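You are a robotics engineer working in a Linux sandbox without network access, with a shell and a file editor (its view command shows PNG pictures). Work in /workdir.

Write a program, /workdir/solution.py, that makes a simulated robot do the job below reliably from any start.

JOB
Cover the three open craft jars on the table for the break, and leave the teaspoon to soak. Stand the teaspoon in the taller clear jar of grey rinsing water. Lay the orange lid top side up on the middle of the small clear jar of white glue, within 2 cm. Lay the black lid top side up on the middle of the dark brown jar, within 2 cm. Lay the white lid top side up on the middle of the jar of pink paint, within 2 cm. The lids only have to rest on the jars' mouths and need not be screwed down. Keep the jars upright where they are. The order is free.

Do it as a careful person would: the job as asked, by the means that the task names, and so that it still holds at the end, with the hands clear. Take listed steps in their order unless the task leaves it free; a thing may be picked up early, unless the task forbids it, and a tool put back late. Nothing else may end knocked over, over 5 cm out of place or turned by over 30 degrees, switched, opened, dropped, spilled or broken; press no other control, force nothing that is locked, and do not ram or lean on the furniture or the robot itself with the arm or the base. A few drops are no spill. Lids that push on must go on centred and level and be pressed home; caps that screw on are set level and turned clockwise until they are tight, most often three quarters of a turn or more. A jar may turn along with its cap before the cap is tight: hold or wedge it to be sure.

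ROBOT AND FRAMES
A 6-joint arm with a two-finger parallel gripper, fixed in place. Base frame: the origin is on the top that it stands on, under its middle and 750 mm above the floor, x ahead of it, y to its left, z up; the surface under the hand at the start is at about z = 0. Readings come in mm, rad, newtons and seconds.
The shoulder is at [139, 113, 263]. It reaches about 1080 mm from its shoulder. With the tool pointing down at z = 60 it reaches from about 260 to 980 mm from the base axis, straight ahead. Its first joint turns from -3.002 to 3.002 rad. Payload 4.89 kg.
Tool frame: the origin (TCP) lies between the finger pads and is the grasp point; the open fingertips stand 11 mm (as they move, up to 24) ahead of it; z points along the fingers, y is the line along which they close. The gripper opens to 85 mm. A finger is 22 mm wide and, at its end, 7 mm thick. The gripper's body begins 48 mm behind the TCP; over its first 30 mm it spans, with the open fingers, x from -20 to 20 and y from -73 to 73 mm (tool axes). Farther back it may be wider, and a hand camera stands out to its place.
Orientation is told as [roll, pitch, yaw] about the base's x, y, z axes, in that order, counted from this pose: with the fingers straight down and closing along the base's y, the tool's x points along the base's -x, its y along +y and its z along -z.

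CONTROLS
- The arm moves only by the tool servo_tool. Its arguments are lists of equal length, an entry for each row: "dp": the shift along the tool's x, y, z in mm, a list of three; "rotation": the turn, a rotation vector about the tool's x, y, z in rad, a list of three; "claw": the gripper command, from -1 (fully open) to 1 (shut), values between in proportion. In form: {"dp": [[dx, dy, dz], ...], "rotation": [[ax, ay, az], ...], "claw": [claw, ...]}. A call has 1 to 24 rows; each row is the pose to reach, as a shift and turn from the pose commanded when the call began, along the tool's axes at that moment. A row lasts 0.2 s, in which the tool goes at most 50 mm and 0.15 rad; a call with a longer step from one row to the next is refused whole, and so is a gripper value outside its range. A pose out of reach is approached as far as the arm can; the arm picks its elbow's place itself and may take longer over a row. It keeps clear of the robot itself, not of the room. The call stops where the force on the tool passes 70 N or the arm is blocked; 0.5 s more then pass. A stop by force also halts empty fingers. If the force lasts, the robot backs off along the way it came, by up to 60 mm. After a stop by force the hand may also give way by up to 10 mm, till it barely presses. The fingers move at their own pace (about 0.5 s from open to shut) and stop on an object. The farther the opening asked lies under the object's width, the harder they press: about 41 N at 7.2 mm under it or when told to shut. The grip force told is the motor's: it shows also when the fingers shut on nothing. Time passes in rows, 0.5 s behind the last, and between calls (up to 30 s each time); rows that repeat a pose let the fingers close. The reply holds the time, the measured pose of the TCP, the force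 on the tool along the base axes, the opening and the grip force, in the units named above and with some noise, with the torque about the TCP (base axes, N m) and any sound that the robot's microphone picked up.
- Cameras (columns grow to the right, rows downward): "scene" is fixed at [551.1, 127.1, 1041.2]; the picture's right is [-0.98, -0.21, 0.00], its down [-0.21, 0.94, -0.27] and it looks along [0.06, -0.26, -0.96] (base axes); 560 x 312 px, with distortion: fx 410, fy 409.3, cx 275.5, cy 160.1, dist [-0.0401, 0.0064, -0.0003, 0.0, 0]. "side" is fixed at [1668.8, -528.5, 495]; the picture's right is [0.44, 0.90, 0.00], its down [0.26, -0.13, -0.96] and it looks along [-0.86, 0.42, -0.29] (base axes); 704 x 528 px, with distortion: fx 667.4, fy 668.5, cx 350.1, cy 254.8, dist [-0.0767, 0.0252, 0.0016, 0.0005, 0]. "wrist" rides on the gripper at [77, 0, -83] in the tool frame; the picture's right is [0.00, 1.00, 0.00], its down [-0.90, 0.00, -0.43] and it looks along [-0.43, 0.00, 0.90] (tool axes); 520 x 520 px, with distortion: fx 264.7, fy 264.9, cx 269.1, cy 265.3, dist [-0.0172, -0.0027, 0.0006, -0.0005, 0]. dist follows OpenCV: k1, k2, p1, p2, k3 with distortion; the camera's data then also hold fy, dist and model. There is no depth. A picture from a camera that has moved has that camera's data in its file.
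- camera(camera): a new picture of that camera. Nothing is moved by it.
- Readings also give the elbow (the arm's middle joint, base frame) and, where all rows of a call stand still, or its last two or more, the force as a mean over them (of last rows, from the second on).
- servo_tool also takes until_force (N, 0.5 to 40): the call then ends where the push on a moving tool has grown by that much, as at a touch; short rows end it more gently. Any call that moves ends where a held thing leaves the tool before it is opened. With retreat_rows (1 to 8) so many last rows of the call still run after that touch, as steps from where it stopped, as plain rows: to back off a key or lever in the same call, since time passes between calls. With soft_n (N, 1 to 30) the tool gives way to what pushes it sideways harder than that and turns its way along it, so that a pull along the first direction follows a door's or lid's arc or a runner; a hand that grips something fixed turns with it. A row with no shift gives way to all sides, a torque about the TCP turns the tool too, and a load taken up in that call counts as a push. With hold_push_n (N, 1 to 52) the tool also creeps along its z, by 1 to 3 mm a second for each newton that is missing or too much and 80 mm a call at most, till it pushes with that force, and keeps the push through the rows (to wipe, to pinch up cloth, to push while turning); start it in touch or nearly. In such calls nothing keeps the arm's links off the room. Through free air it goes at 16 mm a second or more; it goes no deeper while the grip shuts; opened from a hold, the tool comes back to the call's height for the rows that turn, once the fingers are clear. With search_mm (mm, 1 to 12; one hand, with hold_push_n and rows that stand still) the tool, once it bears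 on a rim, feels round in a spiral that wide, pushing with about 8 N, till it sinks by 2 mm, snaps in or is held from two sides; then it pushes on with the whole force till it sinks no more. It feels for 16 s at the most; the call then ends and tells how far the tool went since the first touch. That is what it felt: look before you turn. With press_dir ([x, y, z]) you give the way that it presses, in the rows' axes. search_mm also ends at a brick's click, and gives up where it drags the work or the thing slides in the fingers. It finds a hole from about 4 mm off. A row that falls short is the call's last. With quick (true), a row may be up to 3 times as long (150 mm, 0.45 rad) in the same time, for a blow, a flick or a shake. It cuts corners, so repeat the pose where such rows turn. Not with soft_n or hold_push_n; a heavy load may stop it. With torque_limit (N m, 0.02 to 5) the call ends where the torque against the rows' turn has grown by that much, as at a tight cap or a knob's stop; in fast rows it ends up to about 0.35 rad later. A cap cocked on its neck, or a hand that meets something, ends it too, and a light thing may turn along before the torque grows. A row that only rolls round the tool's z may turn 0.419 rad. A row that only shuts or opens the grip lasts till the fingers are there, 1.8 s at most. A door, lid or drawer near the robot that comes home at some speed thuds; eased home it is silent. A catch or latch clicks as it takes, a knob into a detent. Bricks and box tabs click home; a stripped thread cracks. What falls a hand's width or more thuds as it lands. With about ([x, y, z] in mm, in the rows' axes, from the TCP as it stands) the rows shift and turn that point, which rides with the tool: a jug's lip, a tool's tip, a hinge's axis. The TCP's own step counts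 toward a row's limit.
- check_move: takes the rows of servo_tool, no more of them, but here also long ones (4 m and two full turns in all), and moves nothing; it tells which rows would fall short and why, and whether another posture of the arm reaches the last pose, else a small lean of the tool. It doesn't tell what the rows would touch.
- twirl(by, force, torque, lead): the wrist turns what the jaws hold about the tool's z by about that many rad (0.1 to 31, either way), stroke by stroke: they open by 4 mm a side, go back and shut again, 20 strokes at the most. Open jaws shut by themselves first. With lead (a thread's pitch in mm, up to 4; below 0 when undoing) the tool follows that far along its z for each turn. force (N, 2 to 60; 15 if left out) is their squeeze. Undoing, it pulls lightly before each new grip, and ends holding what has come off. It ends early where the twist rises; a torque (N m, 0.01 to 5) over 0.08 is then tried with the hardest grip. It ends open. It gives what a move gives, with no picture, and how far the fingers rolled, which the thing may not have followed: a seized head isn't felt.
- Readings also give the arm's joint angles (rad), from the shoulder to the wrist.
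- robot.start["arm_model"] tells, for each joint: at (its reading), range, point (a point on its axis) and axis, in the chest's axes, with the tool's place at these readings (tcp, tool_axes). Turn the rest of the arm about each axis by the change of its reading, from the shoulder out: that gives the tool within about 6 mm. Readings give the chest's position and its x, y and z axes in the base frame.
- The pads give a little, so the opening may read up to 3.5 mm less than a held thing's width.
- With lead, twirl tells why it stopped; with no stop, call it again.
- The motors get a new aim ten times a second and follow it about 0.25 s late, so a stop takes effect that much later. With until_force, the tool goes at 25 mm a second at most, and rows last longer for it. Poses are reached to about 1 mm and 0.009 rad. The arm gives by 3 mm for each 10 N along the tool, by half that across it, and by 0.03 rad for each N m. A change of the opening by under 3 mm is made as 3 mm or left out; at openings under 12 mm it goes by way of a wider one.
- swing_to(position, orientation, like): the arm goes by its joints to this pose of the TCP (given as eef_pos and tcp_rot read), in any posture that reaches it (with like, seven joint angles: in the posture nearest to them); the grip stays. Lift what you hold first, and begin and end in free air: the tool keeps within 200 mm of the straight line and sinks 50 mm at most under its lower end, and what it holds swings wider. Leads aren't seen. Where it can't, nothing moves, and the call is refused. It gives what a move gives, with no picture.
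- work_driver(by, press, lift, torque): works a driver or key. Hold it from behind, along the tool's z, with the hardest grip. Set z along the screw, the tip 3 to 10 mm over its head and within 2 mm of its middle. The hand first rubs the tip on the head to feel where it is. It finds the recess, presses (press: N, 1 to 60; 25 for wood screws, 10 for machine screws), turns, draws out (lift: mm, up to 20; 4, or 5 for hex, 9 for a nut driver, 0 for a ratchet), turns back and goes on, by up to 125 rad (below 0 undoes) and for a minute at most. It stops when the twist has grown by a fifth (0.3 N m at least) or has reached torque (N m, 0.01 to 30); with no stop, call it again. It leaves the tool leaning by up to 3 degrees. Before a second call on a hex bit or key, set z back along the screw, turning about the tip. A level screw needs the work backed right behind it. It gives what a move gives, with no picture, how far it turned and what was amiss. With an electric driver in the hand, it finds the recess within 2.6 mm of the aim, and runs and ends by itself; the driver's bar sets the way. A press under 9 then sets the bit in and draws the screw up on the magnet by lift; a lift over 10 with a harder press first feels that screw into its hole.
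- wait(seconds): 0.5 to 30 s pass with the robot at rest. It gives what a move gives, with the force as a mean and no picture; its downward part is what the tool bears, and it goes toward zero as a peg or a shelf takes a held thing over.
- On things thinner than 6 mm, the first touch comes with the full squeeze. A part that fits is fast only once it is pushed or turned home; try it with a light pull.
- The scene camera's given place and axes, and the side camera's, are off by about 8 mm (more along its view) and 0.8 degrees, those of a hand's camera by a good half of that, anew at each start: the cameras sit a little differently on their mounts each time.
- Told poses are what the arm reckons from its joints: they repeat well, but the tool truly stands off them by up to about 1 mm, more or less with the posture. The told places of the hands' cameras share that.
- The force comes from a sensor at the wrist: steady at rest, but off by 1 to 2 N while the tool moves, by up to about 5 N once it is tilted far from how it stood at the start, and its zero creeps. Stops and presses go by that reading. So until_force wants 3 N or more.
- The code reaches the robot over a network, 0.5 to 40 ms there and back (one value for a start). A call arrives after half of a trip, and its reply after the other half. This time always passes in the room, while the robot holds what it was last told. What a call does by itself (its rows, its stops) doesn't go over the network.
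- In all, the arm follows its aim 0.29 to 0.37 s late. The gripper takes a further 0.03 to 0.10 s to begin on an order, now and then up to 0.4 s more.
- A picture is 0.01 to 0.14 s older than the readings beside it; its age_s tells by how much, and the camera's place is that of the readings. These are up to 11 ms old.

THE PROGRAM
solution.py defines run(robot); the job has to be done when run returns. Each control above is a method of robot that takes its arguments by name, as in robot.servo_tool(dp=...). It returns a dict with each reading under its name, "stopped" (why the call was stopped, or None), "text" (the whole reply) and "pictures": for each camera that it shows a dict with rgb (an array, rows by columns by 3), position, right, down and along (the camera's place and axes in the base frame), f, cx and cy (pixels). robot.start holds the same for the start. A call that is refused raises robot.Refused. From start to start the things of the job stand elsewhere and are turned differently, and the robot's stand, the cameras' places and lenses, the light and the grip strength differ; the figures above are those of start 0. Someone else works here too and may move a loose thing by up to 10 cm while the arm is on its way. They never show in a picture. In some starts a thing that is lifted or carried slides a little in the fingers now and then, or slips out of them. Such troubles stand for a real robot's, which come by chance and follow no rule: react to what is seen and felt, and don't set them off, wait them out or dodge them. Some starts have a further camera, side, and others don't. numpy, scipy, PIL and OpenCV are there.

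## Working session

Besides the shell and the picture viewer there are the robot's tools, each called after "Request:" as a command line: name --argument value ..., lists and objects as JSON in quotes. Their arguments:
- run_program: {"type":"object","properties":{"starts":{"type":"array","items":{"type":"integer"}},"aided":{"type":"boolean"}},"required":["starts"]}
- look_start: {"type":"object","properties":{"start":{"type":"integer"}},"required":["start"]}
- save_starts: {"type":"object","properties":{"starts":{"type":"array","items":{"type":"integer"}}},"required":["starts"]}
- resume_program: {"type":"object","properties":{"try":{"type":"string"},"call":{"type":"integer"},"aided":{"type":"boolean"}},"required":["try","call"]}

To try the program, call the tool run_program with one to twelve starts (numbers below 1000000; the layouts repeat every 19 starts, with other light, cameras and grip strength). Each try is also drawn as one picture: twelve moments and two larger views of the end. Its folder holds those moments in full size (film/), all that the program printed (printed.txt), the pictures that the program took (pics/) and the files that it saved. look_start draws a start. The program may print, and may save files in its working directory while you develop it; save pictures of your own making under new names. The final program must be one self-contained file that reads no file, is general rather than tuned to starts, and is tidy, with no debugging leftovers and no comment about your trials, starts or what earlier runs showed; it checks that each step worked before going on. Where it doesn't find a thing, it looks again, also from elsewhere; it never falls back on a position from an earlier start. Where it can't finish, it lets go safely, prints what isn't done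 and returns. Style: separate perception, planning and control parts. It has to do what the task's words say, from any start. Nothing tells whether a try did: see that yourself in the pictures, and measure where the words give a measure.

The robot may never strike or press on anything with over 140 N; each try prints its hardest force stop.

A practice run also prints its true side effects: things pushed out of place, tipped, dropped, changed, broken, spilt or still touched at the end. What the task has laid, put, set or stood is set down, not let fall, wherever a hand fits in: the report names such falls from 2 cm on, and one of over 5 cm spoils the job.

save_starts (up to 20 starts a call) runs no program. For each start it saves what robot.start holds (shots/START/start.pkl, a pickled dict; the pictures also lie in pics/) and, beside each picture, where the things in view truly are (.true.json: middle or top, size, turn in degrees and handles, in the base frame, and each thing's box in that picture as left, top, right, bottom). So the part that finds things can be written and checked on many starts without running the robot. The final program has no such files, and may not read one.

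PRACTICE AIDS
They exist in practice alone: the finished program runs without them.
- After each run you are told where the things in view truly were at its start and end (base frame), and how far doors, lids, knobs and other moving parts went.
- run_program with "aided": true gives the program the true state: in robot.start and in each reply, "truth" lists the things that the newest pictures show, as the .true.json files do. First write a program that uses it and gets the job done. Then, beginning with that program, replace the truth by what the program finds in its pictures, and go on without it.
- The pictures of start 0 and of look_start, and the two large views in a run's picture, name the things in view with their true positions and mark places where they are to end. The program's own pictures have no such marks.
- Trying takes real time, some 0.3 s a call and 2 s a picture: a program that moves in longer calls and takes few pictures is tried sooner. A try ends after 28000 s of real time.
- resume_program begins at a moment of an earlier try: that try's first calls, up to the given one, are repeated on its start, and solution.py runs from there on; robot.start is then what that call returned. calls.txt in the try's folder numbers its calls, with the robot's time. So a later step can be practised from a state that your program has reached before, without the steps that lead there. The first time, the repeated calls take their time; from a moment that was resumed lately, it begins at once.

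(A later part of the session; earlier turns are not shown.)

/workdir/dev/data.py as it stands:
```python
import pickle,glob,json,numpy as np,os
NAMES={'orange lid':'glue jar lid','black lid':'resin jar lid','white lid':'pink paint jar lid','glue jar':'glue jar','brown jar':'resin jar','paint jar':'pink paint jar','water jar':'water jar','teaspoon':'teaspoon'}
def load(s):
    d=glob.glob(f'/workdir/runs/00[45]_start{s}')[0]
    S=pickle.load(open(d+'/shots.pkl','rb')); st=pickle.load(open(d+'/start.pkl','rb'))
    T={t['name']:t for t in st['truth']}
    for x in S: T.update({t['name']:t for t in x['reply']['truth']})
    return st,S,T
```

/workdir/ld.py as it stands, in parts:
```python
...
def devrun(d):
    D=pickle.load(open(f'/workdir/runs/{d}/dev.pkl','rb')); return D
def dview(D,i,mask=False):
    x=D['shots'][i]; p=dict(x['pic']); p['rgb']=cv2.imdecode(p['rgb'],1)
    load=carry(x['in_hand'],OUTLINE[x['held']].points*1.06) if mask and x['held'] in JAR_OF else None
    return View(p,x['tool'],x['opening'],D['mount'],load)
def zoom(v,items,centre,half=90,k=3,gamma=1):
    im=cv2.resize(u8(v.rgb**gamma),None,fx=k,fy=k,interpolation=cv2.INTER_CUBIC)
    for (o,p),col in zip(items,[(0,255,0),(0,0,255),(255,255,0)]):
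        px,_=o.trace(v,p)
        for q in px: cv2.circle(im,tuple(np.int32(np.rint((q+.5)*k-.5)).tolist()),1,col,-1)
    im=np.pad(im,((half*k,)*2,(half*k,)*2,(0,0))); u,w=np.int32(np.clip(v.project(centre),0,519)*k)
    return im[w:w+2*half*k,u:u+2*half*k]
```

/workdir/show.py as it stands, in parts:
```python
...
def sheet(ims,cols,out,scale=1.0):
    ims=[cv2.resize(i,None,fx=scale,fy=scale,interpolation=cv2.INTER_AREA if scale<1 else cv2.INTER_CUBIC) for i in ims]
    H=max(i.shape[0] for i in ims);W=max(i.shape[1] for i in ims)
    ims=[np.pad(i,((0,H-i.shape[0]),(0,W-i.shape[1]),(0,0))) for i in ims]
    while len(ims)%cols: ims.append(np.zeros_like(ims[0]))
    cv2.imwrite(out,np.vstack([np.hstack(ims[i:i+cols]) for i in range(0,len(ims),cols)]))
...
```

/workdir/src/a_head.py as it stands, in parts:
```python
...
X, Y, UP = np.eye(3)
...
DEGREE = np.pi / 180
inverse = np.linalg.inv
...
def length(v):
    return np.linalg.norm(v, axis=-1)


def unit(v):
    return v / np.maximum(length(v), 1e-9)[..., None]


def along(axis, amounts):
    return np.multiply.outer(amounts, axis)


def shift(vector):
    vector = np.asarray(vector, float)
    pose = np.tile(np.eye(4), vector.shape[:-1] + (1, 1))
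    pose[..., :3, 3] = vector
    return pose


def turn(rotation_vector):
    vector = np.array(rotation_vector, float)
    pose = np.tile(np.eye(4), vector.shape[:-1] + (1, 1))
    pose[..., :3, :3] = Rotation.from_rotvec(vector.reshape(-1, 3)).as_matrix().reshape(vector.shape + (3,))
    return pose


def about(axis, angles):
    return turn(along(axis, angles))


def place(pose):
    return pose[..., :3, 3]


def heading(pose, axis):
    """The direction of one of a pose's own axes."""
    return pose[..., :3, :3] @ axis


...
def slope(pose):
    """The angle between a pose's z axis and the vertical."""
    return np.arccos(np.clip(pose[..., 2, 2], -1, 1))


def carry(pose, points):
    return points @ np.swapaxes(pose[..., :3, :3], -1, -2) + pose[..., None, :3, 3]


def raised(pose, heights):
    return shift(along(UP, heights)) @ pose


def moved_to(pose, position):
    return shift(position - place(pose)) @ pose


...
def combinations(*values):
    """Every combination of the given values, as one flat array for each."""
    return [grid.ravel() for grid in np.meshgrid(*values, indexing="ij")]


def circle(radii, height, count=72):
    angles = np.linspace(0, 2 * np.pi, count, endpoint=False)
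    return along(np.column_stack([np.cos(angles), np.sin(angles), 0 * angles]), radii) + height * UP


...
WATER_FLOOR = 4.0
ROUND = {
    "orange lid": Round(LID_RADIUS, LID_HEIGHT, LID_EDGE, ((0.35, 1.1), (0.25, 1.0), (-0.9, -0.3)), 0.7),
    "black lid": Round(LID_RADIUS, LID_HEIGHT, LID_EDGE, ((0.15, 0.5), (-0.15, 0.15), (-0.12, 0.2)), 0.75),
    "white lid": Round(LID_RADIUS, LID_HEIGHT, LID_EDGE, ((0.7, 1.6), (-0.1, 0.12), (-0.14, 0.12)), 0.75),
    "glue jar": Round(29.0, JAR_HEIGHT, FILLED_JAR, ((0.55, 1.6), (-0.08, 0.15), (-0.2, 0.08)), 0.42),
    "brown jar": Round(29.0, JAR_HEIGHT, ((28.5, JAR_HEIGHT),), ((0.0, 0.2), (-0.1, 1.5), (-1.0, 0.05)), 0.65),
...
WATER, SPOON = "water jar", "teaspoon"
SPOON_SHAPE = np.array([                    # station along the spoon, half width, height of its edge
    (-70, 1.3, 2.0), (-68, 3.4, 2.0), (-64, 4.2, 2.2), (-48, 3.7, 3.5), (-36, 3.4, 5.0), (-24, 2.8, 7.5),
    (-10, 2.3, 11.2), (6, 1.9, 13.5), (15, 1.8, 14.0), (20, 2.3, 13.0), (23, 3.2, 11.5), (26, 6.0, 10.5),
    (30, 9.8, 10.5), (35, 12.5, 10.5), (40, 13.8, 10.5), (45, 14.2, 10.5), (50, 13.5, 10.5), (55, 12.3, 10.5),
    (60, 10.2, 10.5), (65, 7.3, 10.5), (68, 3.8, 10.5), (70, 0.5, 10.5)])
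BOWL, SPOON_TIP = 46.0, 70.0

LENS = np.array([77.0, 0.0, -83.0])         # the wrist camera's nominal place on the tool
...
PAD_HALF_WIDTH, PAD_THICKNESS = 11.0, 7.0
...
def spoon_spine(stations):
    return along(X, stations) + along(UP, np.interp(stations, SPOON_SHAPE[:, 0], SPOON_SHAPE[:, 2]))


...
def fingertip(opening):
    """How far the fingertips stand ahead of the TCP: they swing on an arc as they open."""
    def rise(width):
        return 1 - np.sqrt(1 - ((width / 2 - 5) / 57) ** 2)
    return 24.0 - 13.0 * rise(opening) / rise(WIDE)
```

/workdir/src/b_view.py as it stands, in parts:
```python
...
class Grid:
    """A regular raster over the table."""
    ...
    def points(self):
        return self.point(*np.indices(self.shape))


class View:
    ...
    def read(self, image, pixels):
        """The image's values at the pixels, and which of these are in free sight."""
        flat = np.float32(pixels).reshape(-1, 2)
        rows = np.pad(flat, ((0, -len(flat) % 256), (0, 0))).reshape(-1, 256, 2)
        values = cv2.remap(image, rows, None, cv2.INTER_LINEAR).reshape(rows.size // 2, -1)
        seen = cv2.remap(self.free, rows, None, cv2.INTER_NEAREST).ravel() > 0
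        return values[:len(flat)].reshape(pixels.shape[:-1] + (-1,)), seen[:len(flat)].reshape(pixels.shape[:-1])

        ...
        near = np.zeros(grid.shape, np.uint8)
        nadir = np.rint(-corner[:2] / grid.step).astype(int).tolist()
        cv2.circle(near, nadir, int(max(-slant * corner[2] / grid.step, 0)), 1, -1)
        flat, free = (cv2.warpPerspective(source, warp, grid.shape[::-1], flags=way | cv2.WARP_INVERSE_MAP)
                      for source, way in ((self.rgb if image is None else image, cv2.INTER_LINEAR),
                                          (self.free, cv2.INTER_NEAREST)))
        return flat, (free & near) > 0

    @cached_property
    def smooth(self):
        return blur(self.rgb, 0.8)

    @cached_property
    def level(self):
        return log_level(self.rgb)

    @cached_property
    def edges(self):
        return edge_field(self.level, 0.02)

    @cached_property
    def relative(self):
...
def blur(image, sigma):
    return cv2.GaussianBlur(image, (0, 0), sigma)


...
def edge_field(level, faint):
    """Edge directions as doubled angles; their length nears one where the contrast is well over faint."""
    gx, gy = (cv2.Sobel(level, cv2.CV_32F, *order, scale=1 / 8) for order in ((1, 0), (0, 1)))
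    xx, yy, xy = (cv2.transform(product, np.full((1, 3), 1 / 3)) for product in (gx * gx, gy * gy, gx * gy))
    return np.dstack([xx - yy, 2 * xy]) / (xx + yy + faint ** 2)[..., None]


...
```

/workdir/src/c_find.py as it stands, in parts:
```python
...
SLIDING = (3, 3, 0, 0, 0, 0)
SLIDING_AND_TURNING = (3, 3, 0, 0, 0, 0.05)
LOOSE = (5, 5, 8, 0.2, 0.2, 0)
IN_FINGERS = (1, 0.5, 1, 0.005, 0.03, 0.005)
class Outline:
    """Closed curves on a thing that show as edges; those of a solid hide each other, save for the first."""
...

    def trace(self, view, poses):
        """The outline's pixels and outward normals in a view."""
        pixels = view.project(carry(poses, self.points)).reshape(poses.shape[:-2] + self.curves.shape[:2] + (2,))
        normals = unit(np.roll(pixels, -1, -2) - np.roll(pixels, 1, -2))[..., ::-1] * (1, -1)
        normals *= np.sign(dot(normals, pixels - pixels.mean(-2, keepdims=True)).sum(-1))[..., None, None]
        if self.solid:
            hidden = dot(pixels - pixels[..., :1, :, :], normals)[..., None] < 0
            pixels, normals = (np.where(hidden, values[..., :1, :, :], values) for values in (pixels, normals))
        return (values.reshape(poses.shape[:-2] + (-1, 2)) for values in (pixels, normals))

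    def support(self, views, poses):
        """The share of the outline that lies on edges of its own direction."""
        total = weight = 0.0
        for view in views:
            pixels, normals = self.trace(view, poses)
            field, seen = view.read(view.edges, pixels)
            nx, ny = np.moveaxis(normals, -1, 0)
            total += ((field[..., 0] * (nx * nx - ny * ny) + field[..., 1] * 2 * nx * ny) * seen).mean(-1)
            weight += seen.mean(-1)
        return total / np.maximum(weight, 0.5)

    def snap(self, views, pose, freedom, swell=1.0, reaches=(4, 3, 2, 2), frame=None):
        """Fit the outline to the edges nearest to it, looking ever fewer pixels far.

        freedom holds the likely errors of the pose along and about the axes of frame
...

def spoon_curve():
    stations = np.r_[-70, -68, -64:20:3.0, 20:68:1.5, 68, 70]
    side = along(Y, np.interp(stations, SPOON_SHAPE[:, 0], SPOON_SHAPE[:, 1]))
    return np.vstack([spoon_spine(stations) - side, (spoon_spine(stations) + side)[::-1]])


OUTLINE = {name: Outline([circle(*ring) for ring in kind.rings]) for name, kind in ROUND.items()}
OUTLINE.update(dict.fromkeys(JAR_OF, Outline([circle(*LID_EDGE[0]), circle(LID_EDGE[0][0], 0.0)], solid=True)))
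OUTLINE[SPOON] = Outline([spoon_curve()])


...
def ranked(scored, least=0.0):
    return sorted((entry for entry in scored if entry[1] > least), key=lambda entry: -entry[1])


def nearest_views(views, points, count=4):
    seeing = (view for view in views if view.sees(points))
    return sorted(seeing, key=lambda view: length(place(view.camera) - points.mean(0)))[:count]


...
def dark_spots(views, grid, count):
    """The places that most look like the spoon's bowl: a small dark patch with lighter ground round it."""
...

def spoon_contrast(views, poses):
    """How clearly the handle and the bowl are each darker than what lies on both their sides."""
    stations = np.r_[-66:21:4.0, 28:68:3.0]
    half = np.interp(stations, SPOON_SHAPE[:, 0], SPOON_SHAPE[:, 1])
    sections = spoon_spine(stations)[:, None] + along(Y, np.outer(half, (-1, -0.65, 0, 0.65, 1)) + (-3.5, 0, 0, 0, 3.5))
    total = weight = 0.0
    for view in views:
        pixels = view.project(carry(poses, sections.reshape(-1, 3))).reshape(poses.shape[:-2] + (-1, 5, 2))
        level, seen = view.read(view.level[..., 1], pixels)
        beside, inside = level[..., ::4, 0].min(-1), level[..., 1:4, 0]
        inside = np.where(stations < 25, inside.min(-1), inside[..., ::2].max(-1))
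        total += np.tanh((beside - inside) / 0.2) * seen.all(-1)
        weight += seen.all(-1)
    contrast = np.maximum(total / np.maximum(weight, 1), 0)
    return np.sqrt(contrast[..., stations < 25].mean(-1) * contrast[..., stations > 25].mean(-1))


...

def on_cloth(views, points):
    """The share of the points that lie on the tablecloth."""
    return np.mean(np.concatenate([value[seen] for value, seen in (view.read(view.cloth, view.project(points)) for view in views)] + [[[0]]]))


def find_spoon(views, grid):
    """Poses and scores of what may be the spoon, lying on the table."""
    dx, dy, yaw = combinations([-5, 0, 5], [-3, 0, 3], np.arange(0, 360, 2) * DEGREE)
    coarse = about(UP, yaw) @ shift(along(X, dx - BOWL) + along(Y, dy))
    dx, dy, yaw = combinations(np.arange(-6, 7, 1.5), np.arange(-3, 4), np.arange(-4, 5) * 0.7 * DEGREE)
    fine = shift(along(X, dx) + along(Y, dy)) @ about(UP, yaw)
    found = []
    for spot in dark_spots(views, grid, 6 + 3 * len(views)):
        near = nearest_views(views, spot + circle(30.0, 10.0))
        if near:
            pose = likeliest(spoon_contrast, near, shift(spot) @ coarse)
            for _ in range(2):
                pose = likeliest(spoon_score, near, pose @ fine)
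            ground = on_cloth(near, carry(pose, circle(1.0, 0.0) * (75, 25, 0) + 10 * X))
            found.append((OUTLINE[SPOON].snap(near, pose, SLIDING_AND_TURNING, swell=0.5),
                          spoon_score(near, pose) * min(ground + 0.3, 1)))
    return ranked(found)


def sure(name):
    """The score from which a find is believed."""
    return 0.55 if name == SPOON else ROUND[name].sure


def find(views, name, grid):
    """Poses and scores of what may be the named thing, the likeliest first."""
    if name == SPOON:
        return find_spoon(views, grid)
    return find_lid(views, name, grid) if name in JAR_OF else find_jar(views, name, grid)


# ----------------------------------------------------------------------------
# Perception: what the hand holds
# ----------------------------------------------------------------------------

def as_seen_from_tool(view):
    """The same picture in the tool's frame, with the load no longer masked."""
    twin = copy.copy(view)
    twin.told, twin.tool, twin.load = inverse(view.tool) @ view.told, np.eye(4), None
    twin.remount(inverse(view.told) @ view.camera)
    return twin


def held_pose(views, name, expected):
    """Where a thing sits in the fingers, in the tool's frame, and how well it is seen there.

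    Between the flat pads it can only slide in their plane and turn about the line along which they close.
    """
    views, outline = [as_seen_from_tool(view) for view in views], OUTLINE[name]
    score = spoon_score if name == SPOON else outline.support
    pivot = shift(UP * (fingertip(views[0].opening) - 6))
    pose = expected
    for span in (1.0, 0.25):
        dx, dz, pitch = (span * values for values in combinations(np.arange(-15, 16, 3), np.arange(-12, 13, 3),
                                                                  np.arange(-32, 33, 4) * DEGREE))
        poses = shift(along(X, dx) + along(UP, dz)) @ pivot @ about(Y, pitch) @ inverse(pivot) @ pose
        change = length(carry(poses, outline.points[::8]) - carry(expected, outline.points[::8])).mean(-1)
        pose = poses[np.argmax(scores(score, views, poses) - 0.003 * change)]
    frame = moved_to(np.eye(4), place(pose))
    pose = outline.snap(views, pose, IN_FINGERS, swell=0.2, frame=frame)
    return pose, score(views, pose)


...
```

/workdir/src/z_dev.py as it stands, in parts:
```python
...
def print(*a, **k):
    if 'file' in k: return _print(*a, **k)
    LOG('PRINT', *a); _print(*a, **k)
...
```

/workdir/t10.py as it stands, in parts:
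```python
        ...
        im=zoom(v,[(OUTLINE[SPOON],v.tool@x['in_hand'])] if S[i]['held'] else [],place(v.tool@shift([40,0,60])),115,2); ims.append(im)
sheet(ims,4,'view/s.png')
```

```bash
cd /workdir && cp -r src src_v1 && python3 - <<'EOF'
import re
p='/workdir/src/c_find.py'; s=open(p).read()

s=s.replace('''SLIDING_AND_TURNING = (3, 3, 0, 0, 0, 0.05)
''','''ROCKING = (3, 3, 0, 0.1, 0, 0.04)
''')
s=s.replace('''    def trace(self, view, poses):
        """The outline's pixels and outward normals in a view."""
        pixels = view.project(carry(poses, self.points)).reshape(poses.shape[:-2] + self.curves.shape[:2] + (2,))
''','''    def project(self, view, poses):
        return view.project(carry(poses, self.points)).reshape(poses.shape[:-2] + self.curves.shape[:2] + (2,))

    def trace(self, view, poses):
        """The outline's pixels and outward normals in a view."""
        pixels = self.project(view, poses)
''')
s=s.replace('''        return total / np.maximum(weight, 0.5)

    def snap''','''        return total / np.maximum(weight, 0.5)

    score = support

    def snap''')
a=s.index('def spoon_curve'); b=s.index('OUTLINE = {')
s=s[:a]+'''class SpoonOutline(Outline):
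    """The silhouette of the spoon up to a station, from whichever side it is seen."""

    def __init__(self, last=SPOON_TIP):
        stations = np.r_[-70, -68, -64:20:4.0, 20:68:2.0, 68, 70]
        self.stations = stations[stations <= last]
        half = np.interp(self.stations, SPOON_SHAPE[:, 0], SPOON_SHAPE[:, 1])
        depth = np.maximum(0.95 * (half - 3.2), 1.2)
        sections = along(Y, np.outer(half, (-1, -0.7, 0, 0.7, 1, 0))) - along(UP, np.outer(depth, (0, 0.7, 1, 0.7, 0, 0)))
        sections[:, -1, 2] = 1.2
        super().__init__(spoon_spine(self.stations)[:, None] + sections)

    def sides(self, view, poses):
        """The pixels of both sides of each cross-section, and the direction from the first to the second."""
        pixels = super().project(view, poses)
        across = unit(pixels[..., -1:, 0, ::-1] - pixels[..., :1, 0, ::-1]) * (1, -1)
        out = pixels[..., 0] * across[..., :1] + pixels[..., 1] * across[..., 1:]
        first, second = (np.take_along_axis(pixels, index[..., None, None], -2)[..., 0, :]
                         for index in (out.argmin(-1), out.argmax(-1)))
        return first, second, across

    def project(self, view, poses):
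        first, second, _ = self.sides(view, poses)
        return np.concatenate([first, second[..., ::-1, :]], -2)[..., None, :, :]

    def contrast(self, views, poses):
        """How clearly the handle and the bowl are each darker than what lies on both their sides."""
        handle, bowl = (self.stations > -67) & (self.stations < 21), (self.stations > 27) & (self.stations < 67)
        total = weight = 0.0
        for view in views:
            first, second, across = self.sides(view, poses)
            inset = 0.18 * (second - first)
            pixels = np.stack([first - 3.5 * across, first + inset, (first + second) / 2, second - inset, second + 3.5 * across], -2)
            level, seen = view.read(view.level[..., 1], pixels)
            beside, inside = level[..., ::4, 0].min(-1), level[..., 1:4, 0]
            inside = np.where(handle, inside.min(-1), inside[..., ::2].max(-1))
            total += np.tanh((beside - inside) / 0.2) * seen.all(-1)
            weight += seen.all(-1)
        contrast = np.maximum(total / np.maximum(weight, 1), 0)
        means = [contrast[..., part].sum(-1) / np.maximum((weight[..., part] > 0).sum(-1), 0.6 * part.sum())
                 for part in (handle, bowl) if part.any()]
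        return np.prod(means, axis=0) ** (1 / len(means))

    def score(self, views, poses):
        return np.sqrt(self.contrast(views, poses) * np.maximum(self.support(views, poses), 0))


'''+s[b:]
s=s.replace('''OUTLINE[SPOON] = Outline([spoon_curve()])
''','''OUTLINE[SPOON], HANDLE = SpoonOutline(), SpoonOutline(last=16)
SCATTER = np.vstack([np.zeros(6), np.random.default_rng(0).normal(size=(299, 6))])


def scores(score, views, poses):
    return np.concatenate([score(views, part) for part in np.array_split(poses, len(poses) // 300 + 1)])


def likeliest(score, views, poses, count=1):
    return poses[np.argsort(-scores(score, views, poses))[:count]]


def climb(score, views, pose, freedom, frame=None):
    """The pose nearby that scores best; freedom and frame are as for Outline.snap."""
    frame = pose if frame is None else frame
    for share in (1.0, 0.6, 0.35, 0.2):
        steps = SCATTER * freedom * share
        pose = likeliest(score, views, frame @ shift(steps[:, :3]) @ turn(steps[:, 3:]) @ inverse(frame) @ pose)[0]
    return pose
''')
a=s.index('def spoon_contrast'); b=s.index('def on_cloth')
s=s[:a]+s[b:]
a=s.index('def find_spoon'); b=s.index('def sure(')
s=s[:a]+'''def find_spoon(views, grid):
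    """Poses and scores of what may be the spoon, lying on the table either way up."""
    outline, found = OUTLINE[SPOON], []
    dx, dy, yaw = combinations([-5, 0, 5], [-3, 0, 3], np.arange(0, 360, 2.5) * DEGREE)
    layouts = about(UP, yaw) @ shift(along(X, dx - BOWL) + along(Y, dy))
    for spot in dark_spots(views, grid, 6 + 3 * len(views)):
        near = nearest_views(views, spot + circle(30.0, 10.0))
        if not near:
            continue
        flat = likeliest(outline.contrast, near, shift(spot) @ layouts)[0]
        if outline.contrast(near, flat) > 0.2:
            middle = raised(flat, SPOON_MIDDLE)
            poses = np.array([climb(outline.score, near, flat @ rest, (4, 2, 0, 0.15, 0, 0.04), middle) for rest in SPOON_RESTS])
            pose = likeliest(outline.score, near, poses)[0]
            ground = on_cloth(near, carry(flat, circle(1.0, 0.0) * (75, 25, 0) + 10 * X))
            found.append((outline.snap(near, pose, ROCKING, 0.5, frame=middle), outline.score(near, pose) * min(ground + 0.3, 1)))
    return ranked(found)


def find_standing_spoon(views, jar):
    """Poses and scores of what may be the spoon, with its tip in the water jar and its handle against the rim."""
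    radius, height = ROUND[WATER].rings[1]
    near = nearest_views(views, place(jar) + circle(1.5 * radius, height))
    if len(near) < 2:
        return []
    azimuth, skew, elevation, roll = (DEGREE * values for values in combinations(
        np.arange(0, 360, 4), np.arange(-30, 31, 10), (53, 60, 67, 74), (0, 90, 180, 270)))
    contact = spoon_spine(SPOON_TIP - (height - WATER_FLOOR) / np.sin(elevation))
    poses = (jar @ about(UP, azimuth) @ shift((3 - radius) * X + height * UP) @ about(UP, skew)
             @ about(Y, elevation) @ about(X, roll) @ shift(-contact))
    poses = [climb(HANDLE.score, near, pose, (3, 2, 2, 0.3, 0.04, 0.04), pose @ shift(spoon_spine(-25.0)))
             for pose in likeliest(HANDLE.score, near, poses, 8)]
    return ranked((pose, HANDLE.score(near, pose)) for pose in poses)


'''+s[b:]
a=s.index('def held_pose'); b=s.index('# ---',a)
s=s[:a]+'''def pinched_spoon(pose, pinch):
    """The four ways in which the pads may have squared up the handle of a spoon that lay like this."""
    stations = np.arange(-60, 10)
    station = stations[length(carry(pose, spoon_spine(stations)) - pinch).argmin()]
    ends = spoon_spine(station + np.array([-PAD_HALF_WIDTH, PAD_HALF_WIDTH]))
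    own, held = (shift(line.mean(0) * (X + UP)) @ about(Y, np.arctan2(line[0, 2] - line[1, 2], line[1, 0] - line[0, 0]))
                 for line in (ends, carry(pose, ends)))
    return held @ about(X, np.arange(4) * np.pi / 2) @ inverse(own)


def held_pose(views, name, expected):
    """Where a thing sits in the fingers, in the tool's frame, and how well it is seen there.

    Between the flat pads it can only slide in their plane and turn about the line along which they close.
    """
    def score(views, poses):
        marks = outline.points[::outline.curves.shape[1] * 8 if name == SPOON else 8]
        return outline.score(views, poses) - 0.002 * length(carry(poses, marks) - carry(expected, marks)).mean(-1)

    views, outline = [as_seen_from_tool(view) for view in views], OUTLINE[name]
    pinch = shift(UP * (fingertip(views[0].opening) - 6))
    starts = pinched_spoon(expected, place(pinch)) if name == SPOON else expected[None]
    dx, dz, pitch = combinations(np.arange(-18, 19, 3), np.arange(-12, 13, 3), np.arange(-30, 31, 3) * DEGREE)
    slides = shift(along(X, dx) + along(UP, dz)) @ pinch @ about(Y, pitch) @ inverse(pinch)
    poses = likeliest(score, views, (slides[:, None] @ starts).reshape(-1, 4, 4), 4)
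    poses = np.array([climb(score, views, pose, IN_FINGERS, shift(place(pose))) for pose in poses])
    pose = likeliest(score, views, poses)[0]
    pose = outline.snap(views, pose, IN_FINGERS, swell=0.2, frame=shift(place(pose)))
    return pose, outline.score(views, pose)


'''+s[b:]
open(p,'w').write(s)
p='/workdir/src/a_head.py'; s=open(p).read()
s=s.replace('''BOWL, SPOON_TIP = 46.0, 70.0
''','''BOWL, SPOON_TIP, SPOON_MIDDLE = 46.0, 70.0, 7.0
SPOON_RESTS = (np.eye(4), shift(15 * UP) @ about(Y, 4 * DEGREE) @ about(X, np.pi))      # bowl up, bowl down
''')
open(p,'w').write(s)
EOF
cat > t12.py <<'EOF'
exec(open('ld.py').read())
from multiprocessing import Pool
import re
def job(a):
    d,i=a; D=devrun(d); vs=[dview(D,i-1),dview(D,i)]; t=D['shots'][i]['truth']['teaspoon']; c=np.array(t['centre'],float)
    t0=time.time(); f=find_spoon(vs,Grid(c,170,1.5)); 
    good=[(p,s) for p,s in f if length((carry(p,7*UP[None])[0]-c))<8]; bad=[s for p,s in f if length((carry(p,7*UP[None])[0]-c))>=8]
    return f"{d} p{i} tilt {t['tilt']} "+(f"score {good[0][1]:.2f} slope {slope(good[0][0])/DEGREE:.0f} err {carry(good[0][0],7*UP[None])[0]-c}" if good else 'MISS')+f" false {max(bad,default=0):.2f} {time.time()-t0:.1f}s"
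L=[]
for d in sorted(glob.glob('runs/010*'))+sorted(glob.glob('runs/009*')):
    for l in open(d+'/log.txt'):
        m=re.match(r'\[\d+s c\d+ p(\d+)\] (DATA|close) teaspoon',l)
        if m: L.append((d[5:],int(m[1])))
L+=[('009_start3',55),('009_start3',59),('009_start3',45),('009_start5',40)]
cv2.setNumThreads(1)
with Pool(8) as P:
    for r in P.imap(job,L): print(r)
EOF
nproc; OMP_NUM_THREADS=1 python3 t12.py
```

```text
2
010_start0 p12 tilt 0 score 0.74 slope 5 err [-0.07  1.87  0.09] false 0.30 7.9s
010_start0 p17 tilt 18 score 0.72 slope 12 err [-1.02  1.27 -0.26] false 0.58 5.9s
010_start0 p22 tilt 176 score 0.35 slope 170 err [-0.62 -2.92  0.07] false 0.27 8.9s
010_start0 p27 tilt 176 score 0.40 slope 171 err [-4.04  0.17 -0.01] false 0.37 7.2s
010_start0 p31 tilt 13 score 0.69 slope 13 err [-0.68  1.86 -0.05] false 0.46 10.1s
010_start0 p36 tilt 18 score 0.64 slope 17 err [-0.63  1.31 -0.09] false 0.40 7.5s
010_start0 p41 tilt 5 score 0.73 slope 2 err [-0.68  1.81 -0.03] false 0.49 7.3s
010_start15 p12 tilt 0 score 0.81 slope 1 err [-0.48  2.07 -0.  ] false 0.25 5.8s
010_start15 p16 tilt 0 score 0.82 slope 3 err [-0.48  1.28 -0.01] false 0.33 7.1s
010_start15 p21 tilt 13 score 0.78 slope 14 err [1.18 1.65 0.  ] false 0.43 10.4s
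010_start15 p26 tilt 13 score 0.62 slope 14 err [ 0.92  1.28 -0.02] false 0.63 12.8s
010_start15 p31 tilt 13 score 0.66 slope 15 err [1.39 0.26 0.35] false 0.58 9.6s
010_start15 p36 tilt 13 score 0.68 slope 15 err [1.71 0.27 0.3 ] false 0.41 9.4s
010_start15 p41 tilt 13 score 0.54 slope 13 err [1.55 0.42 0.21] false 0.47 9.5s
010_start5 p12 tilt 0 score 0.79 slope 1 err [ 0.32 -0.64 -0.03] false 0.34 8.4s
010_start5 p17 tilt 13 score 0.56 slope 16 err [ 0.51 -0.66 -0.17] false 0.23 8.7s
010_start5 p22 tilt 13 score 0.60 slope 15 err [-0.16 -0.21 -0.06] false 0.27 9.3s
010_start5 p26 tilt 13 score 0.65 slope 17 err [-0.08 -0.75 -0.07] false 0.32 9.5s
010_start5 p31 tilt 18 score 0.65 slope 12 err [ 0.23 -1.03  0.24] false 0.27 7.5s
010_start5 p35 tilt 13 score 0.63 slope 18 err [ 0.6  -1.04 -0.33] false 0.29 10.0s
010_start5 p40 tilt 18 score 0.61 slope 14 err [-0.3  -0.49  0.12] false 0.25 11.6s
010_start6 p12 tilt 0 score 0.73 slope 4 err [-0.05 -0.6  -0.05] false 0.26 9.8s
010_start6 p17 tilt 18 score 0.68 slope 14 err [-0.89 -1.57  0.01] false 0.00 7.2s
010_start6 p22 tilt 13 score 0.60 slope 15 err [-1.19 -2.    0.04] false 0.51 7.4s
010_start6 p27 tilt 18 score 0.59 slope 11 err [-1.17 -2.15  0.05] false 0.31 5.7s
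010_start6 p32 tilt 13 score 0.64 slope 19 err [-1.67 -1.87 -0.1 ] false 0.45 8.0s
010_start6 p37 tilt 18 score 0.84 slope 15 err [-1.1  -1.91 -0.16] false 0.00 7.3s
010_start6 p42 tilt 18 score 0.83 slope 15 err [-2.13 -0.72 -0.21] false 0.29 8.9s
009_start11 p51 tilt 0 score 0.64 slope 4 err [-0.81 -0.35 -0.09] false 0.54 9.5s
009_start11 p55 tilt 13 score 0.81 slope 15 err [-1.26 -0.19  0.3 ] false 0.42 8.8s
009_start11 p58 tilt 13 score 0.72 slope 17 err [-0.72 -0.26 -0.1 ] false 0.50 7.7s
009_start11 p66 tilt 13 score 0.75 slope 16 err [-1.33 -0.12 -0.07] false 0.15 8.0s
009_start15 p36 tilt 0 score 0.81 slope 0 err [-0.82  1.9   0.  ] false 0.31 8.9s
009_start15 p39 tilt 0 score 0.64 slope 3 err [1.09 1.39 0.06] false 0.18 6.5s
009_start3 p36 tilt 0 score 0.62 slope 4 err [-1.52  0.42 -0.04] false 0.48 7.0s
009_start3 p40 tilt 13 score 0.58 slope 15 err [-2.19  0.94 -0.23] false 0.00 6.3s
009_start3 p42 tilt 13 score 0.58 slope 13 err [-2.04  0.51 -0.15] false 0.28 8.3s
009_start3 p49 tilt 13 score 0.69 slope 13 err [-1.62  0.92 -0.03] false 0.32 5.7s
009_start3 p53 tilt 18 score 0.53 slope 17 err [ 0.98  1.03 -0.54] false 0.00 5.4s
009_start3 p74 tilt 18 MISS false 0.28 9.2s
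009_start4 p36 tilt 0 score 0.61 slope 7 err [-0.91 -1.45  0.03] false 0.35 12.5s
009_start4 p40 tilt 13 score 0.63 slope 16 err [-0.73 -1.42  0.13] false 0.18 6.8s
009_start4 p42 tilt 13 score 0.63 slope 16 err [-0.32 -1.52 -0.07] false 0.43 9.3s
009_start5 p36 tilt 0 score 0.75 slope 2 err [ 0.17 -0.56  0.03] false 0.44 9.2s
009_start5 p68 tilt 13 score 0.76 slope 15 err [-0.1  -0.65  0.02] false 0.38 9.0s
009_start6 p36 tilt 0 score 0.72 slope 3 err [-0.18 -0.62  0.03] false 0.61 9.3s
009_start6 p40 tilt 0 score 0.65 slope 3 err [-0.3  -2.26  0.  ] false 0.39 7.1s
009_start7 p36 tilt 0 score 0.70 slope 4 err [-1.14  0.12 -0.11] false 0.48 6.5s
009_start7 p39 tilt 13 score 0.61 slope 14 err [-1.01 -0.49 -0.04] false 0.22 6.8s
009_start8 p36 tilt 0 score 0.71 slope 4 err [ 0.11 -0.1  -0.01] false 0.47 7.4s
009_start8 p39 tilt 5 score 0.59 slope 3 err [0.25 0.74 0.28] false 0.43 6.8s
009_start3 p55 tilt 18 MISS false 0.46 5.6s
009_start3 p59 tilt 18 MISS false 0.29 5.3s
009_start3 p45 tilt 13 score 0.52 slope 7 err [-0.23  0.53 -0.03] false 0.37 6.1s
009_start5 p40 tilt 13 score 0.40 slope 161 err [-6.05  2.59  2.17] false 0.28 5.6s
```

```bash
cd /workdir && cat > t11.py <<'EOF'
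exec(open('ld.py').read())
ims=[]; o=OUTLINE[SPOON]
for d,i in (('010_start0',22),('010_start0',27),('009_start3',55),('009_start5',40),('010_start15',26),('009_start6',36)):
    D=devrun(d); vs=[dview(D,i-1),dview(D,i)]; t=D['shots'][i]['truth']['teaspoon']; c=np.array(t['centre'],float)
    f=find_spoon(vs,Grid(c,170,1.5))
    print(d,i,[(place(p).round(),round(float(s),2),round(float(o.contrast(vs,p)),2),round(float(o.support(vs,p)),2)) for p,s in f[:3]], c, [x.round() for x in dark_spots(vs,Grid(c,170,1.5),4)])
    for v in vs:
        im=cv2.resize(zoom(v,[(o,p) for p,s in f[:2]],c,130,3),(440,440),interpolation=cv2.INTER_AREA)
        cv2.putText(im,f"{d[4:]} p{i} tilt {t.get('tilt')}",(5,20),0,0.6,(0,0,255),2); ims.append(im)
sheet(ims,4,'view/s.png',1)
EOF
python3 t11.py
```

```text
010_start0 22 [(array([851., -22.,  15.]), 0.35, 0.3, 0.33), (array([ 929., -138.,   15.]), 0.27, 0.23, 0.2), (array([752.,  61.,  -0.]), 0.16, 0.22, 0.15)] [851. -20.   8.] [array([1020., -148.,    0.]), array([ 970., -138.,    0.]), array([ 921., -140.,    0.]), array([844., -73.,   0.])]
010_start0 27 [(array([800., -19.,  15.]), 0.4, 0.43, 0.32), (array([ 911., -194.,   14.]), 0.37, 0.35, 0.38), (array([701.,  31.,  -0.]), 0.17, 0.21, 0.17)] [805. -20.   8.] [array([ 918., -145.,    0.]), array([ 968., -139.,    0.]), array([772., -52.,   0.]), array([698., -14.,   0.])]
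009_start3 55 [(array([ 607., -689.,    0.]), 0.46, 0.25, 0.28), (array([ 579., -500.,   15.]), 0.29, 0.32, 0.25), (array([ 683., -534.,    0.]), 0.19, 0.2, 0.15)] [ 559. -537.    7.] [array([ 520., -546.,    0.]), array([ 473., -515.,    0.]), array([ 728., -491.,    0.]), array([ 560., -368.,    0.])]
009_start5 40 [(array([878., -62.,  16.]), 0.4, 0.29, 0.47), (array([699., -56.,  15.]), 0.28, 0.28, 0.23), (array([946.,  99.,   1.]), 0.24, 0.25, 0.21)] [885. -63.   7.] [array([ 914., -149.,    0.]), array([916., -96.,   0.]), array([724., -78.,   0.]), array([862., -50.,   0.])]
010_start15 26 [(array([ 638., -324.,   15.]), 0.63, 0.58, 0.59), (array([ 804., -158.,    0.]), 0.62, 0.47, 0.73), (array([680.,  24.,  15.]), 0.44, 0.26, 0.42)] [ 802. -158.    7.] [array([ 828., -276.,    0.]), array([ 917., -272.,    0.]), array([ 850., -124.,    0.]), array([ 833., -139.,    0.])]
009_start6 36 [(array([916.,  64.,   0.]), 0.72, 0.65, 0.7), (array([916.,  64.,   0.]), 0.72, 0.65, 0.7), (array([ 862., -143.,   -0.]), 0.61, 0.67, 0.41)] [917.  65.   7.] [array([780., -76.,   0.]), array([924.,  33.,   0.]), array([846., 136.,   0.]), array([812., 136.,   0.])]
```

View /workdir/view/s.png

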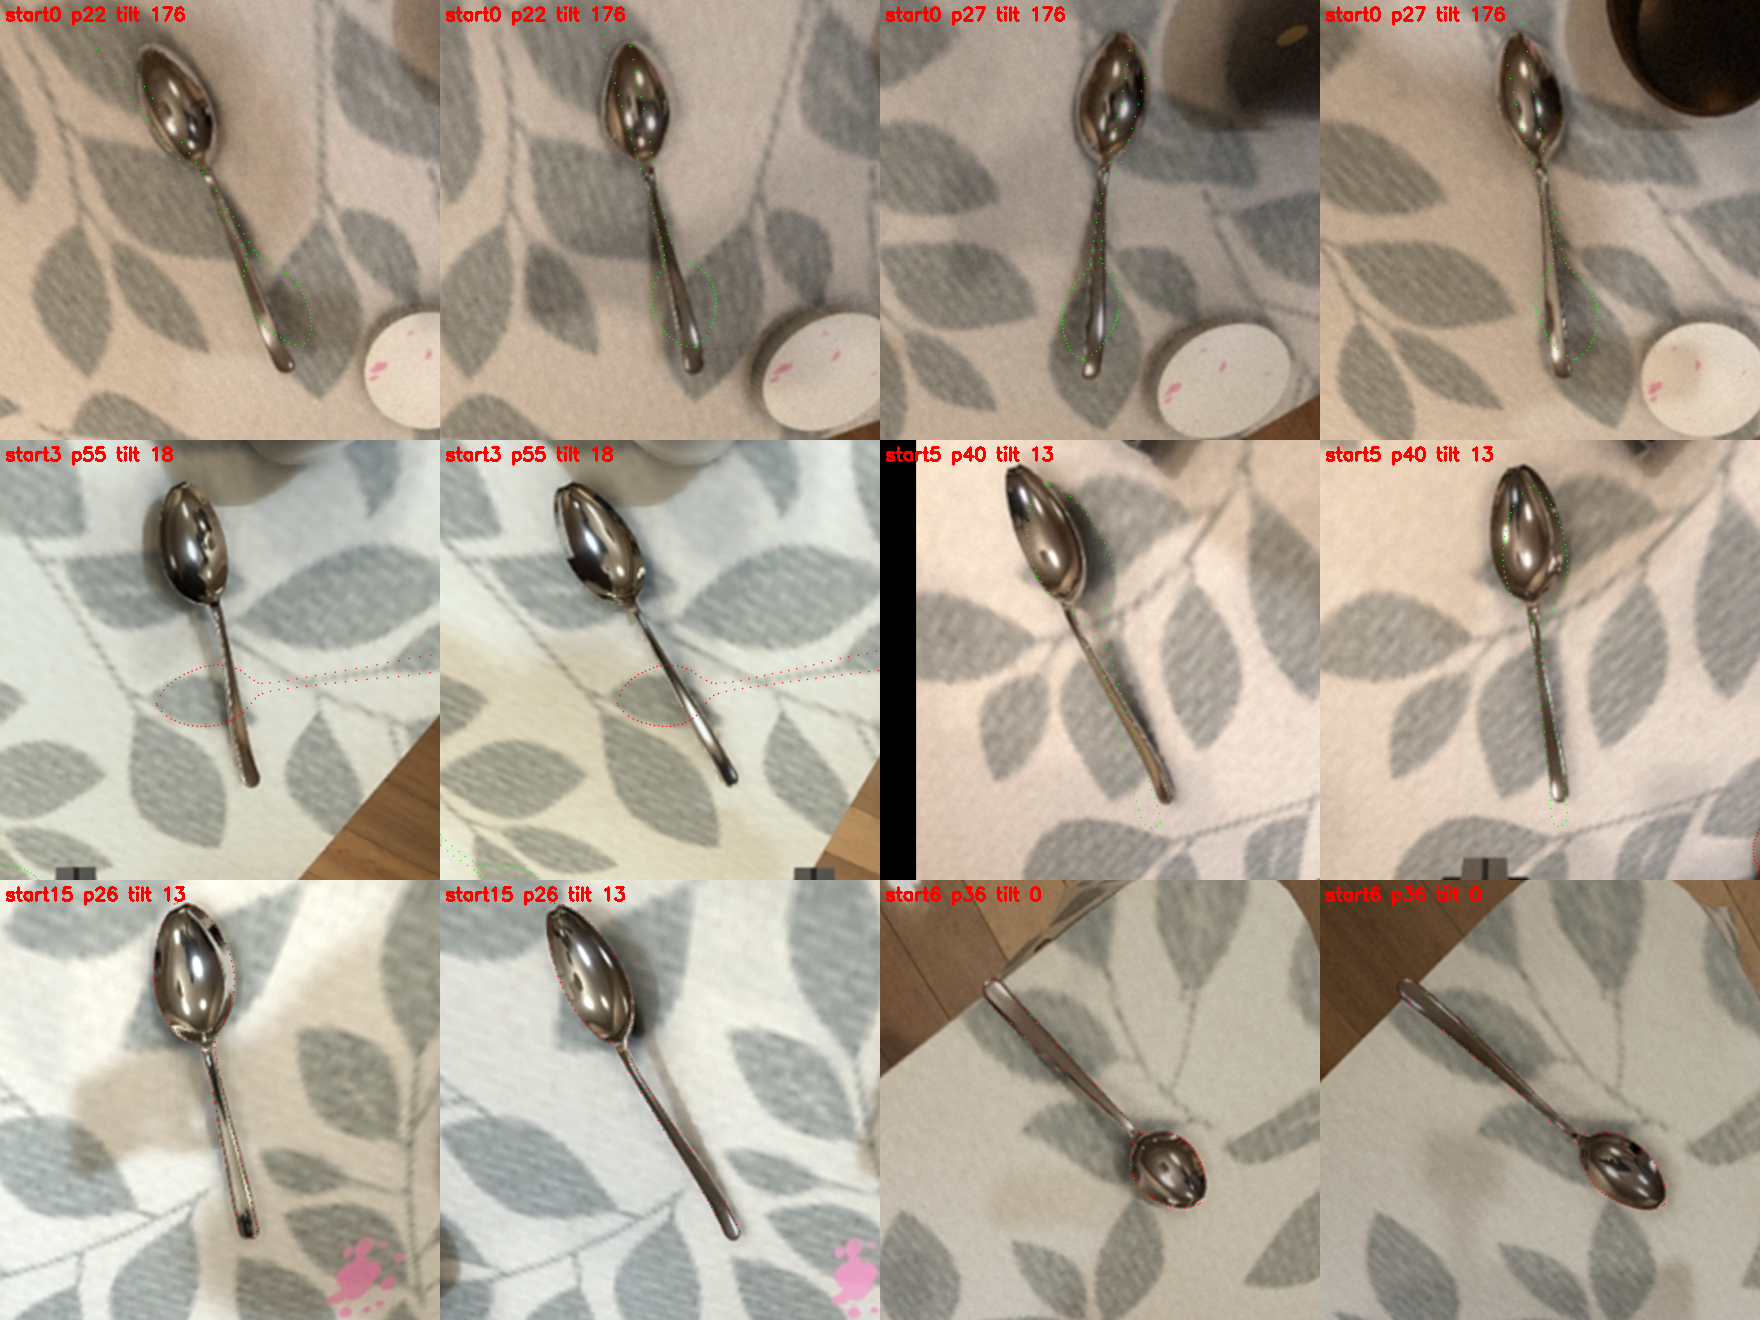

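```bash
cd /workdir && python3 - <<'EOF'
p='/workdir/src/c_find.py'; s=open(p).read()
a=s.index('    def contrast(self'); b=s.index('OUTLINE = {')
s=s[:a]+'''    def contrast(self, views, poses):
        """How clearly the handle stands out from what lies on both its sides, and the bowl shines like metal."""
        handle, bowl = (self.stations > -67) & (self.stations < 21), (self.stations > 29) & (self.stations < 63)
        total = weight = shine = 0.0
        for view in views:
            first, second, across = self.sides(view, poses)
            inside = [first + share * (second - first) for share in (0.18, 0.5, 0.82)]
            level, seen = view.read(view.level[..., 1], np.stack([first - 3.5 * across, second + 3.5 * across, *inside], -2))
            beside, inside, seen = level[..., :2, 0], level[..., 2:, 0], seen.all(-1)
            excess = np.maximum(beside.min(-1) - inside.min(-1), inside.max(-1) - beside.max(-1))
            total += (np.tanh(excess / 0.2) * seen)[..., handle].mean(-1)
            weight += seen[..., handle].mean(-1)
            if bowl.any():
                shine += np.tanh(np.abs(np.diff(inside[..., bowl, :])).mean((-1, -2)) / 0.2) * seen[..., bowl].mean(-1)
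        return np.maximum(total, 0) / np.maximum(weight, 0.6 * len(views)) * (shine / len(views) if bowl.any() else 1.0)

    def score(self, views, poses):
        return np.sqrt(self.contrast(views, poses) * np.maximum(self.support(views, poses), 0))


def handle_streak(views, poses):
    """How well strong edges run along the spoon's handle; forgives an error of a few pixels."""
    total = 0.0
    for view in views:
        pixels = view.project(carry(poses, spoon_spine(np.arange(-66, 19, 6.0))))
        field, seen = view.read(view.streaks, pixels)
        dx, dy = np.moveaxis(unit(pixels[..., -1:, :] - pixels[..., :1, :]), -1, 0)
        total += (np.sqrt(np.maximum(field[..., 0] * (dy * dy - dx * dx) - field[..., 1] * 2 * dx * dy, 0)) * seen).mean(-1)
    return total / len(views)


'''+s[b:]
a=s.index('def find_spoon'); b=s.index('def find_standing_spoon')
s=s[:a]+'''def find_spoon(views, grid):
    """Poses and scores of what may be the spoon, lying on the table either way up."""
    outline, found = OUTLINE[SPOON], []
    dy, yaw = combinations(np.arange(-6, 7, 2), np.arange(0, 360, 1.5) * DEGREE)
    layouts = about(UP, yaw) @ shift(along(Y, dy) - BOWL * X)
    for spot in dark_spots(views, grid, 8 + 3 * len(views)):
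        near = nearest_views(views, spot + circle(30.0, 10.0))
        for rest in SPOON_RESTS if near else ():
            pose = likeliest(handle_streak, near, shift(spot) @ layouts @ rest)[0]
            if handle_streak(near, pose) > 0.4:
                middle = pose @ shift(SPOON_MIDDLE * UP) @ inverse(moved_to(rest, 0 * UP))
                pose = climb(outline.score, near, pose, (5, 1.5, 0, 0.17, 0, 0.025), middle)
                ground = on_cloth(near, carry(middle, circle(1.0, -SPOON_MIDDLE) * (75, 25, 1) + 10 * X))
                found.append((outline.snap(near, pose, ROCKING, 0.5, frame=middle), outline.score(near, pose) * min(ground + 0.3, 1)))
    return ranked(found)


'''+s[b:]
s=s.replace("for pose in likeliest(HANDLE.score, near, poses, 8)]","for pose in likeliest(handle_streak, near, poses, 12)]")
open(p,'w').write(s)
p='/workdir/src/b_view.py'; s=open(p).read()
s=s.replace('''    @cached_property
    def relative''','''    @cached_property
    def streaks(self):
        return blur(edge_field(self.level, 0.08), 2.5)

    @cached_property
    def relative''')
open(p,'w').write(s)
s=open('/workdir/t12.py').read()
s=s.replace("if length((carry(p,7*UP[None])[0]-c))<8]","if ok(p)]").replace("if length((carry(p,7*UP[None])[0]-c))>=8]","if not ok(p)]")
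s=s.replace("    t0=time","    ok=lambda p: length((carry(p,7*UP[None])[0]-c))<8 and heading(p,X)@(c-t['handles'][0])>0\n    t0=time").replace('Pool(8)','Pool(2)')
s=s.replace('''    return f"{d} p{i} tilt {t['tilt']} "+(f"score {good[0][1]:.2f} slope {slope(good[0][0])/DEGREE:.0f} err {carry(good[0][0],7*UP[None])[0]-c}" if good else 'MISS')+f" false {max(bad,default=0):.2f} {time.time()-t0:.1f}s"''',
'''    return f"{d[:3]}_{d[9:]} p{i} t{t['tilt']} "+(f"{good[0][1]:.2f} s{slope(good[0][0])/DEGREE:.0f} e{length(carry(good[0][0],7*UP[None])[0]-c):.1f} k{handle_streak(vs,good[0][0]):.2f}" if good else 'MISS')+f" F{max(bad,default=0):.2f}"''')
s=s.replace("print(r)","print(r,end=' | ')")
open('/workdir/t12.py','w').write(s)
EOF
time OMP_NUM_THREADS=1 python3 t12.py
```

```text
010_0 p12 t0 0.82 s2 e1.9 k0.51 F0.43 | 010_0 p17 t18 0.78 s12 e1.7 k0.62 F0.47 | 010_0 p22 t176 0.65 s174 e2.2 k0.53 F0.56 | 010_0 p27 t176 0.67 s166 e3.7 k0.50 F0.62 | 010_0 p31 t13 0.76 s12 e2.0 k0.62 F0.60 | 010_0 p36 t18 0.86 s20 e1.8 k0.70 F0.63 | 010_0 p41 t5 0.85 s2 e1.9 k0.58 F0.51 | 010_15 p12 t0 0.80 s1 e2.2 k0.51 F0.27 | 010_15 p16 t0 0.82 s4 e1.4 k0.56 F0.22 | 010_15 p21 t13 0.86 s15 e2.1 k0.70 F0.65 | 010_15 p26 t13 0.78 s15 e1.4 k0.62 F0.52 | 010_15 p31 t13 0.80 s6 e0.8 k0.68 F0.51 | 010_15 p36 t13 0.84 s16 e1.7 k0.69 F0.62 | 010_15 p41 t13 0.70 s11 e7.0 k0.61 F0.53 | 010_5 p12 t0 0.82 s1 e0.7 k0.61 F0.63 | 010_5 p17 t13 0.70 s16 e0.7 k0.65 F0.49 | 010_5 p22 t13 0.64 s14 e0.4 k0.62 F0.47 | 010_5 p26 t13 0.75 s11 e0.5 k0.64 F0.45 | 010_5 p31 t18 0.81 s14 e1.1 k0.71 F0.56 | 010_5 p35 t13 0.80 s19 e1.0 k0.65 F0.50 | 010_5 p40 t18 0.80 s16 e0.7 k0.70 F0.50 | 010_6 p12 t0 0.76 s4 e0.6 k0.50 F0.38 | 010_6 p17 t18 0.84 s14 e1.8 k0.72 F0.48 | 010_6 p22 t13 0.79 s18 e2.3 k0.65 F0.65 | 010_6 p27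 t18 0.84 s12 e2.5 k0.71 F0.52 | 010_6 p32 t13 0.76 s17 e2.4 k0.66 F0.61 | 010_6 p37 t18 0.84 s13 e2.1 k0.68 F0.45 | 010_6 p42 t18 0.87 s14 e2.4 k0.67 F0.50 | 009_11 p51 t0 0.76 s3 e0.9 k0.50 F0.61 | 009_11 p55 t13 0.79 s8 e4.6 k0.54 F0.65 | 009_11 p58 t13 0.88 s16 e0.8 k0.68 F0.53 | 009_11 p66 t13 0.86 s16 e1.4 k0.67 F0.56 | 009_15 p36 t0 0.80 s1 e2.0 k0.55 F0.52 | 009_15 p39 t0 0.63 s2 e1.7 k0.49 F0.33 | 009_3 p36 t0 0.74 s5 e1.5 k0.55 F0.41 | 009_3 p40 t13 0.77 s17 e2.5 k0.48 F0.14 | 009_3 p42 t13 0.79 s13 e2.2 k0.61 F0.33 | 009_3 p49 t13 0.74 s6 e3.4 k0.58 F0.54 | 009_3 p53 t18 0.61 s15 e1.9 k0.49 F0.42 | 009_3 p74 t18 0.87 s18 e2.3 k0.66 F0.54 | 009_4 p36 t0 0.73 s5 e1.7 k0.48 F0.63 | 009_4 p40 t13 0.83 s17 e1.7 k0.61 F0.54 | 009_4 p42 t13 0.75 s17 e1.6 k0.59 F0.68 | 009_5 p36 t0 0.81 s1 e0.6 k0.61 F0.69 | 009_5 p68 t13 0.83 s15 e0.7 k0.57 F0.63 | 009_6 p36 t0 0.76 s3 e0.7 k0.47 F0.47 | 009_6 p40 t0 0.73 s5 e2.3 k0.53 F0.32 | 009_7 p36 t0 0.71 s3 e1.2 k0.62 F0.48 | 009_7 p39 t13 0.62 s1 e1.7 k0.58 F0.39 | 009_8 p36 t0 0.72 s3 e0.1 k0.61 F0.63 | 009_8 p39 t5 0.67 s2 e0.8 k0.56 F0.65 | 009_3 p55 t18 0.83 s17 e2.2 k0.68 F0.57 | 009_3 p59 t18 0.83 s15 e2.1 k0.67 F0.56 | 009_3 p45 t13 0.76 s18 e1.9 k0.63 F0.23 | 009_5 p40 t13 0.66 s17 e0.4 k0.60 F0.40 | 
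real	1m0.654s
user	1m53.170s
sys	0m1.805s
```

```bash
cd /workdir && cat > t13.py <<'EOF'
exec(open('ld.py').read())
from multiprocessing import Pool
import re
def job(a):
    d,i=a; D=devrun(d); vs=[dview(D,i-1),dview(D,i)]; t=D['shots'][i]['truth']['teaspoon']; c=np.array(t['centre'],float)
    f=find_spoon(vs,Grid(c,170,1.5)); out=[]
    for p,s in f:
        e=length((carry(p,7*UP[None])[0]-c)); out.append((d,i,p,s,e,heading(p,X)@(c-t['handles'][0])/20))
    return out
L=[]
for d in sorted(glob.glob('runs/010*'))+sorted(glob.glob('runs/009*')):
    for l in open(d+'/log.txt'):
        m=re.match(r'\[\d+s c\d+ p(\d+)\] (DATA|close) teaspoon',l)
        if m: L.append((d[5:],int(m[1])))
L+=[('009_start3',55),('009_start3',59),('009_start3',45),('009_start5',40)]
cv2.setNumThreads(1)
with Pool(2) as P: R=sum(P.map(job,L),[])
pickle.dump(R,open('cands.pkl','wb'))
F=sorted([r for r in R if r[4]>8 or r[5]<0],key=lambda r:-r[3])[:18]; ims=[]
for d,i,p,s,e,h in F:
    v=dview(devrun(d),i); im=cv2.resize(zoom(v,[(OUTLINE[SPOON],p)],place(p),110,2),(290,290),interpolation=cv2.INTER_AREA)
    cv2.putText(im,f"{s:.2f} e{e:.0f}",(5,20),0,0.6,(0,0,255),2); ims.append(im)
sheet(ims,6,'view/s.png',1)
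EOF
OMP_NUM_THREADS=1 python3 t13.py
```

```text
(no output)
```

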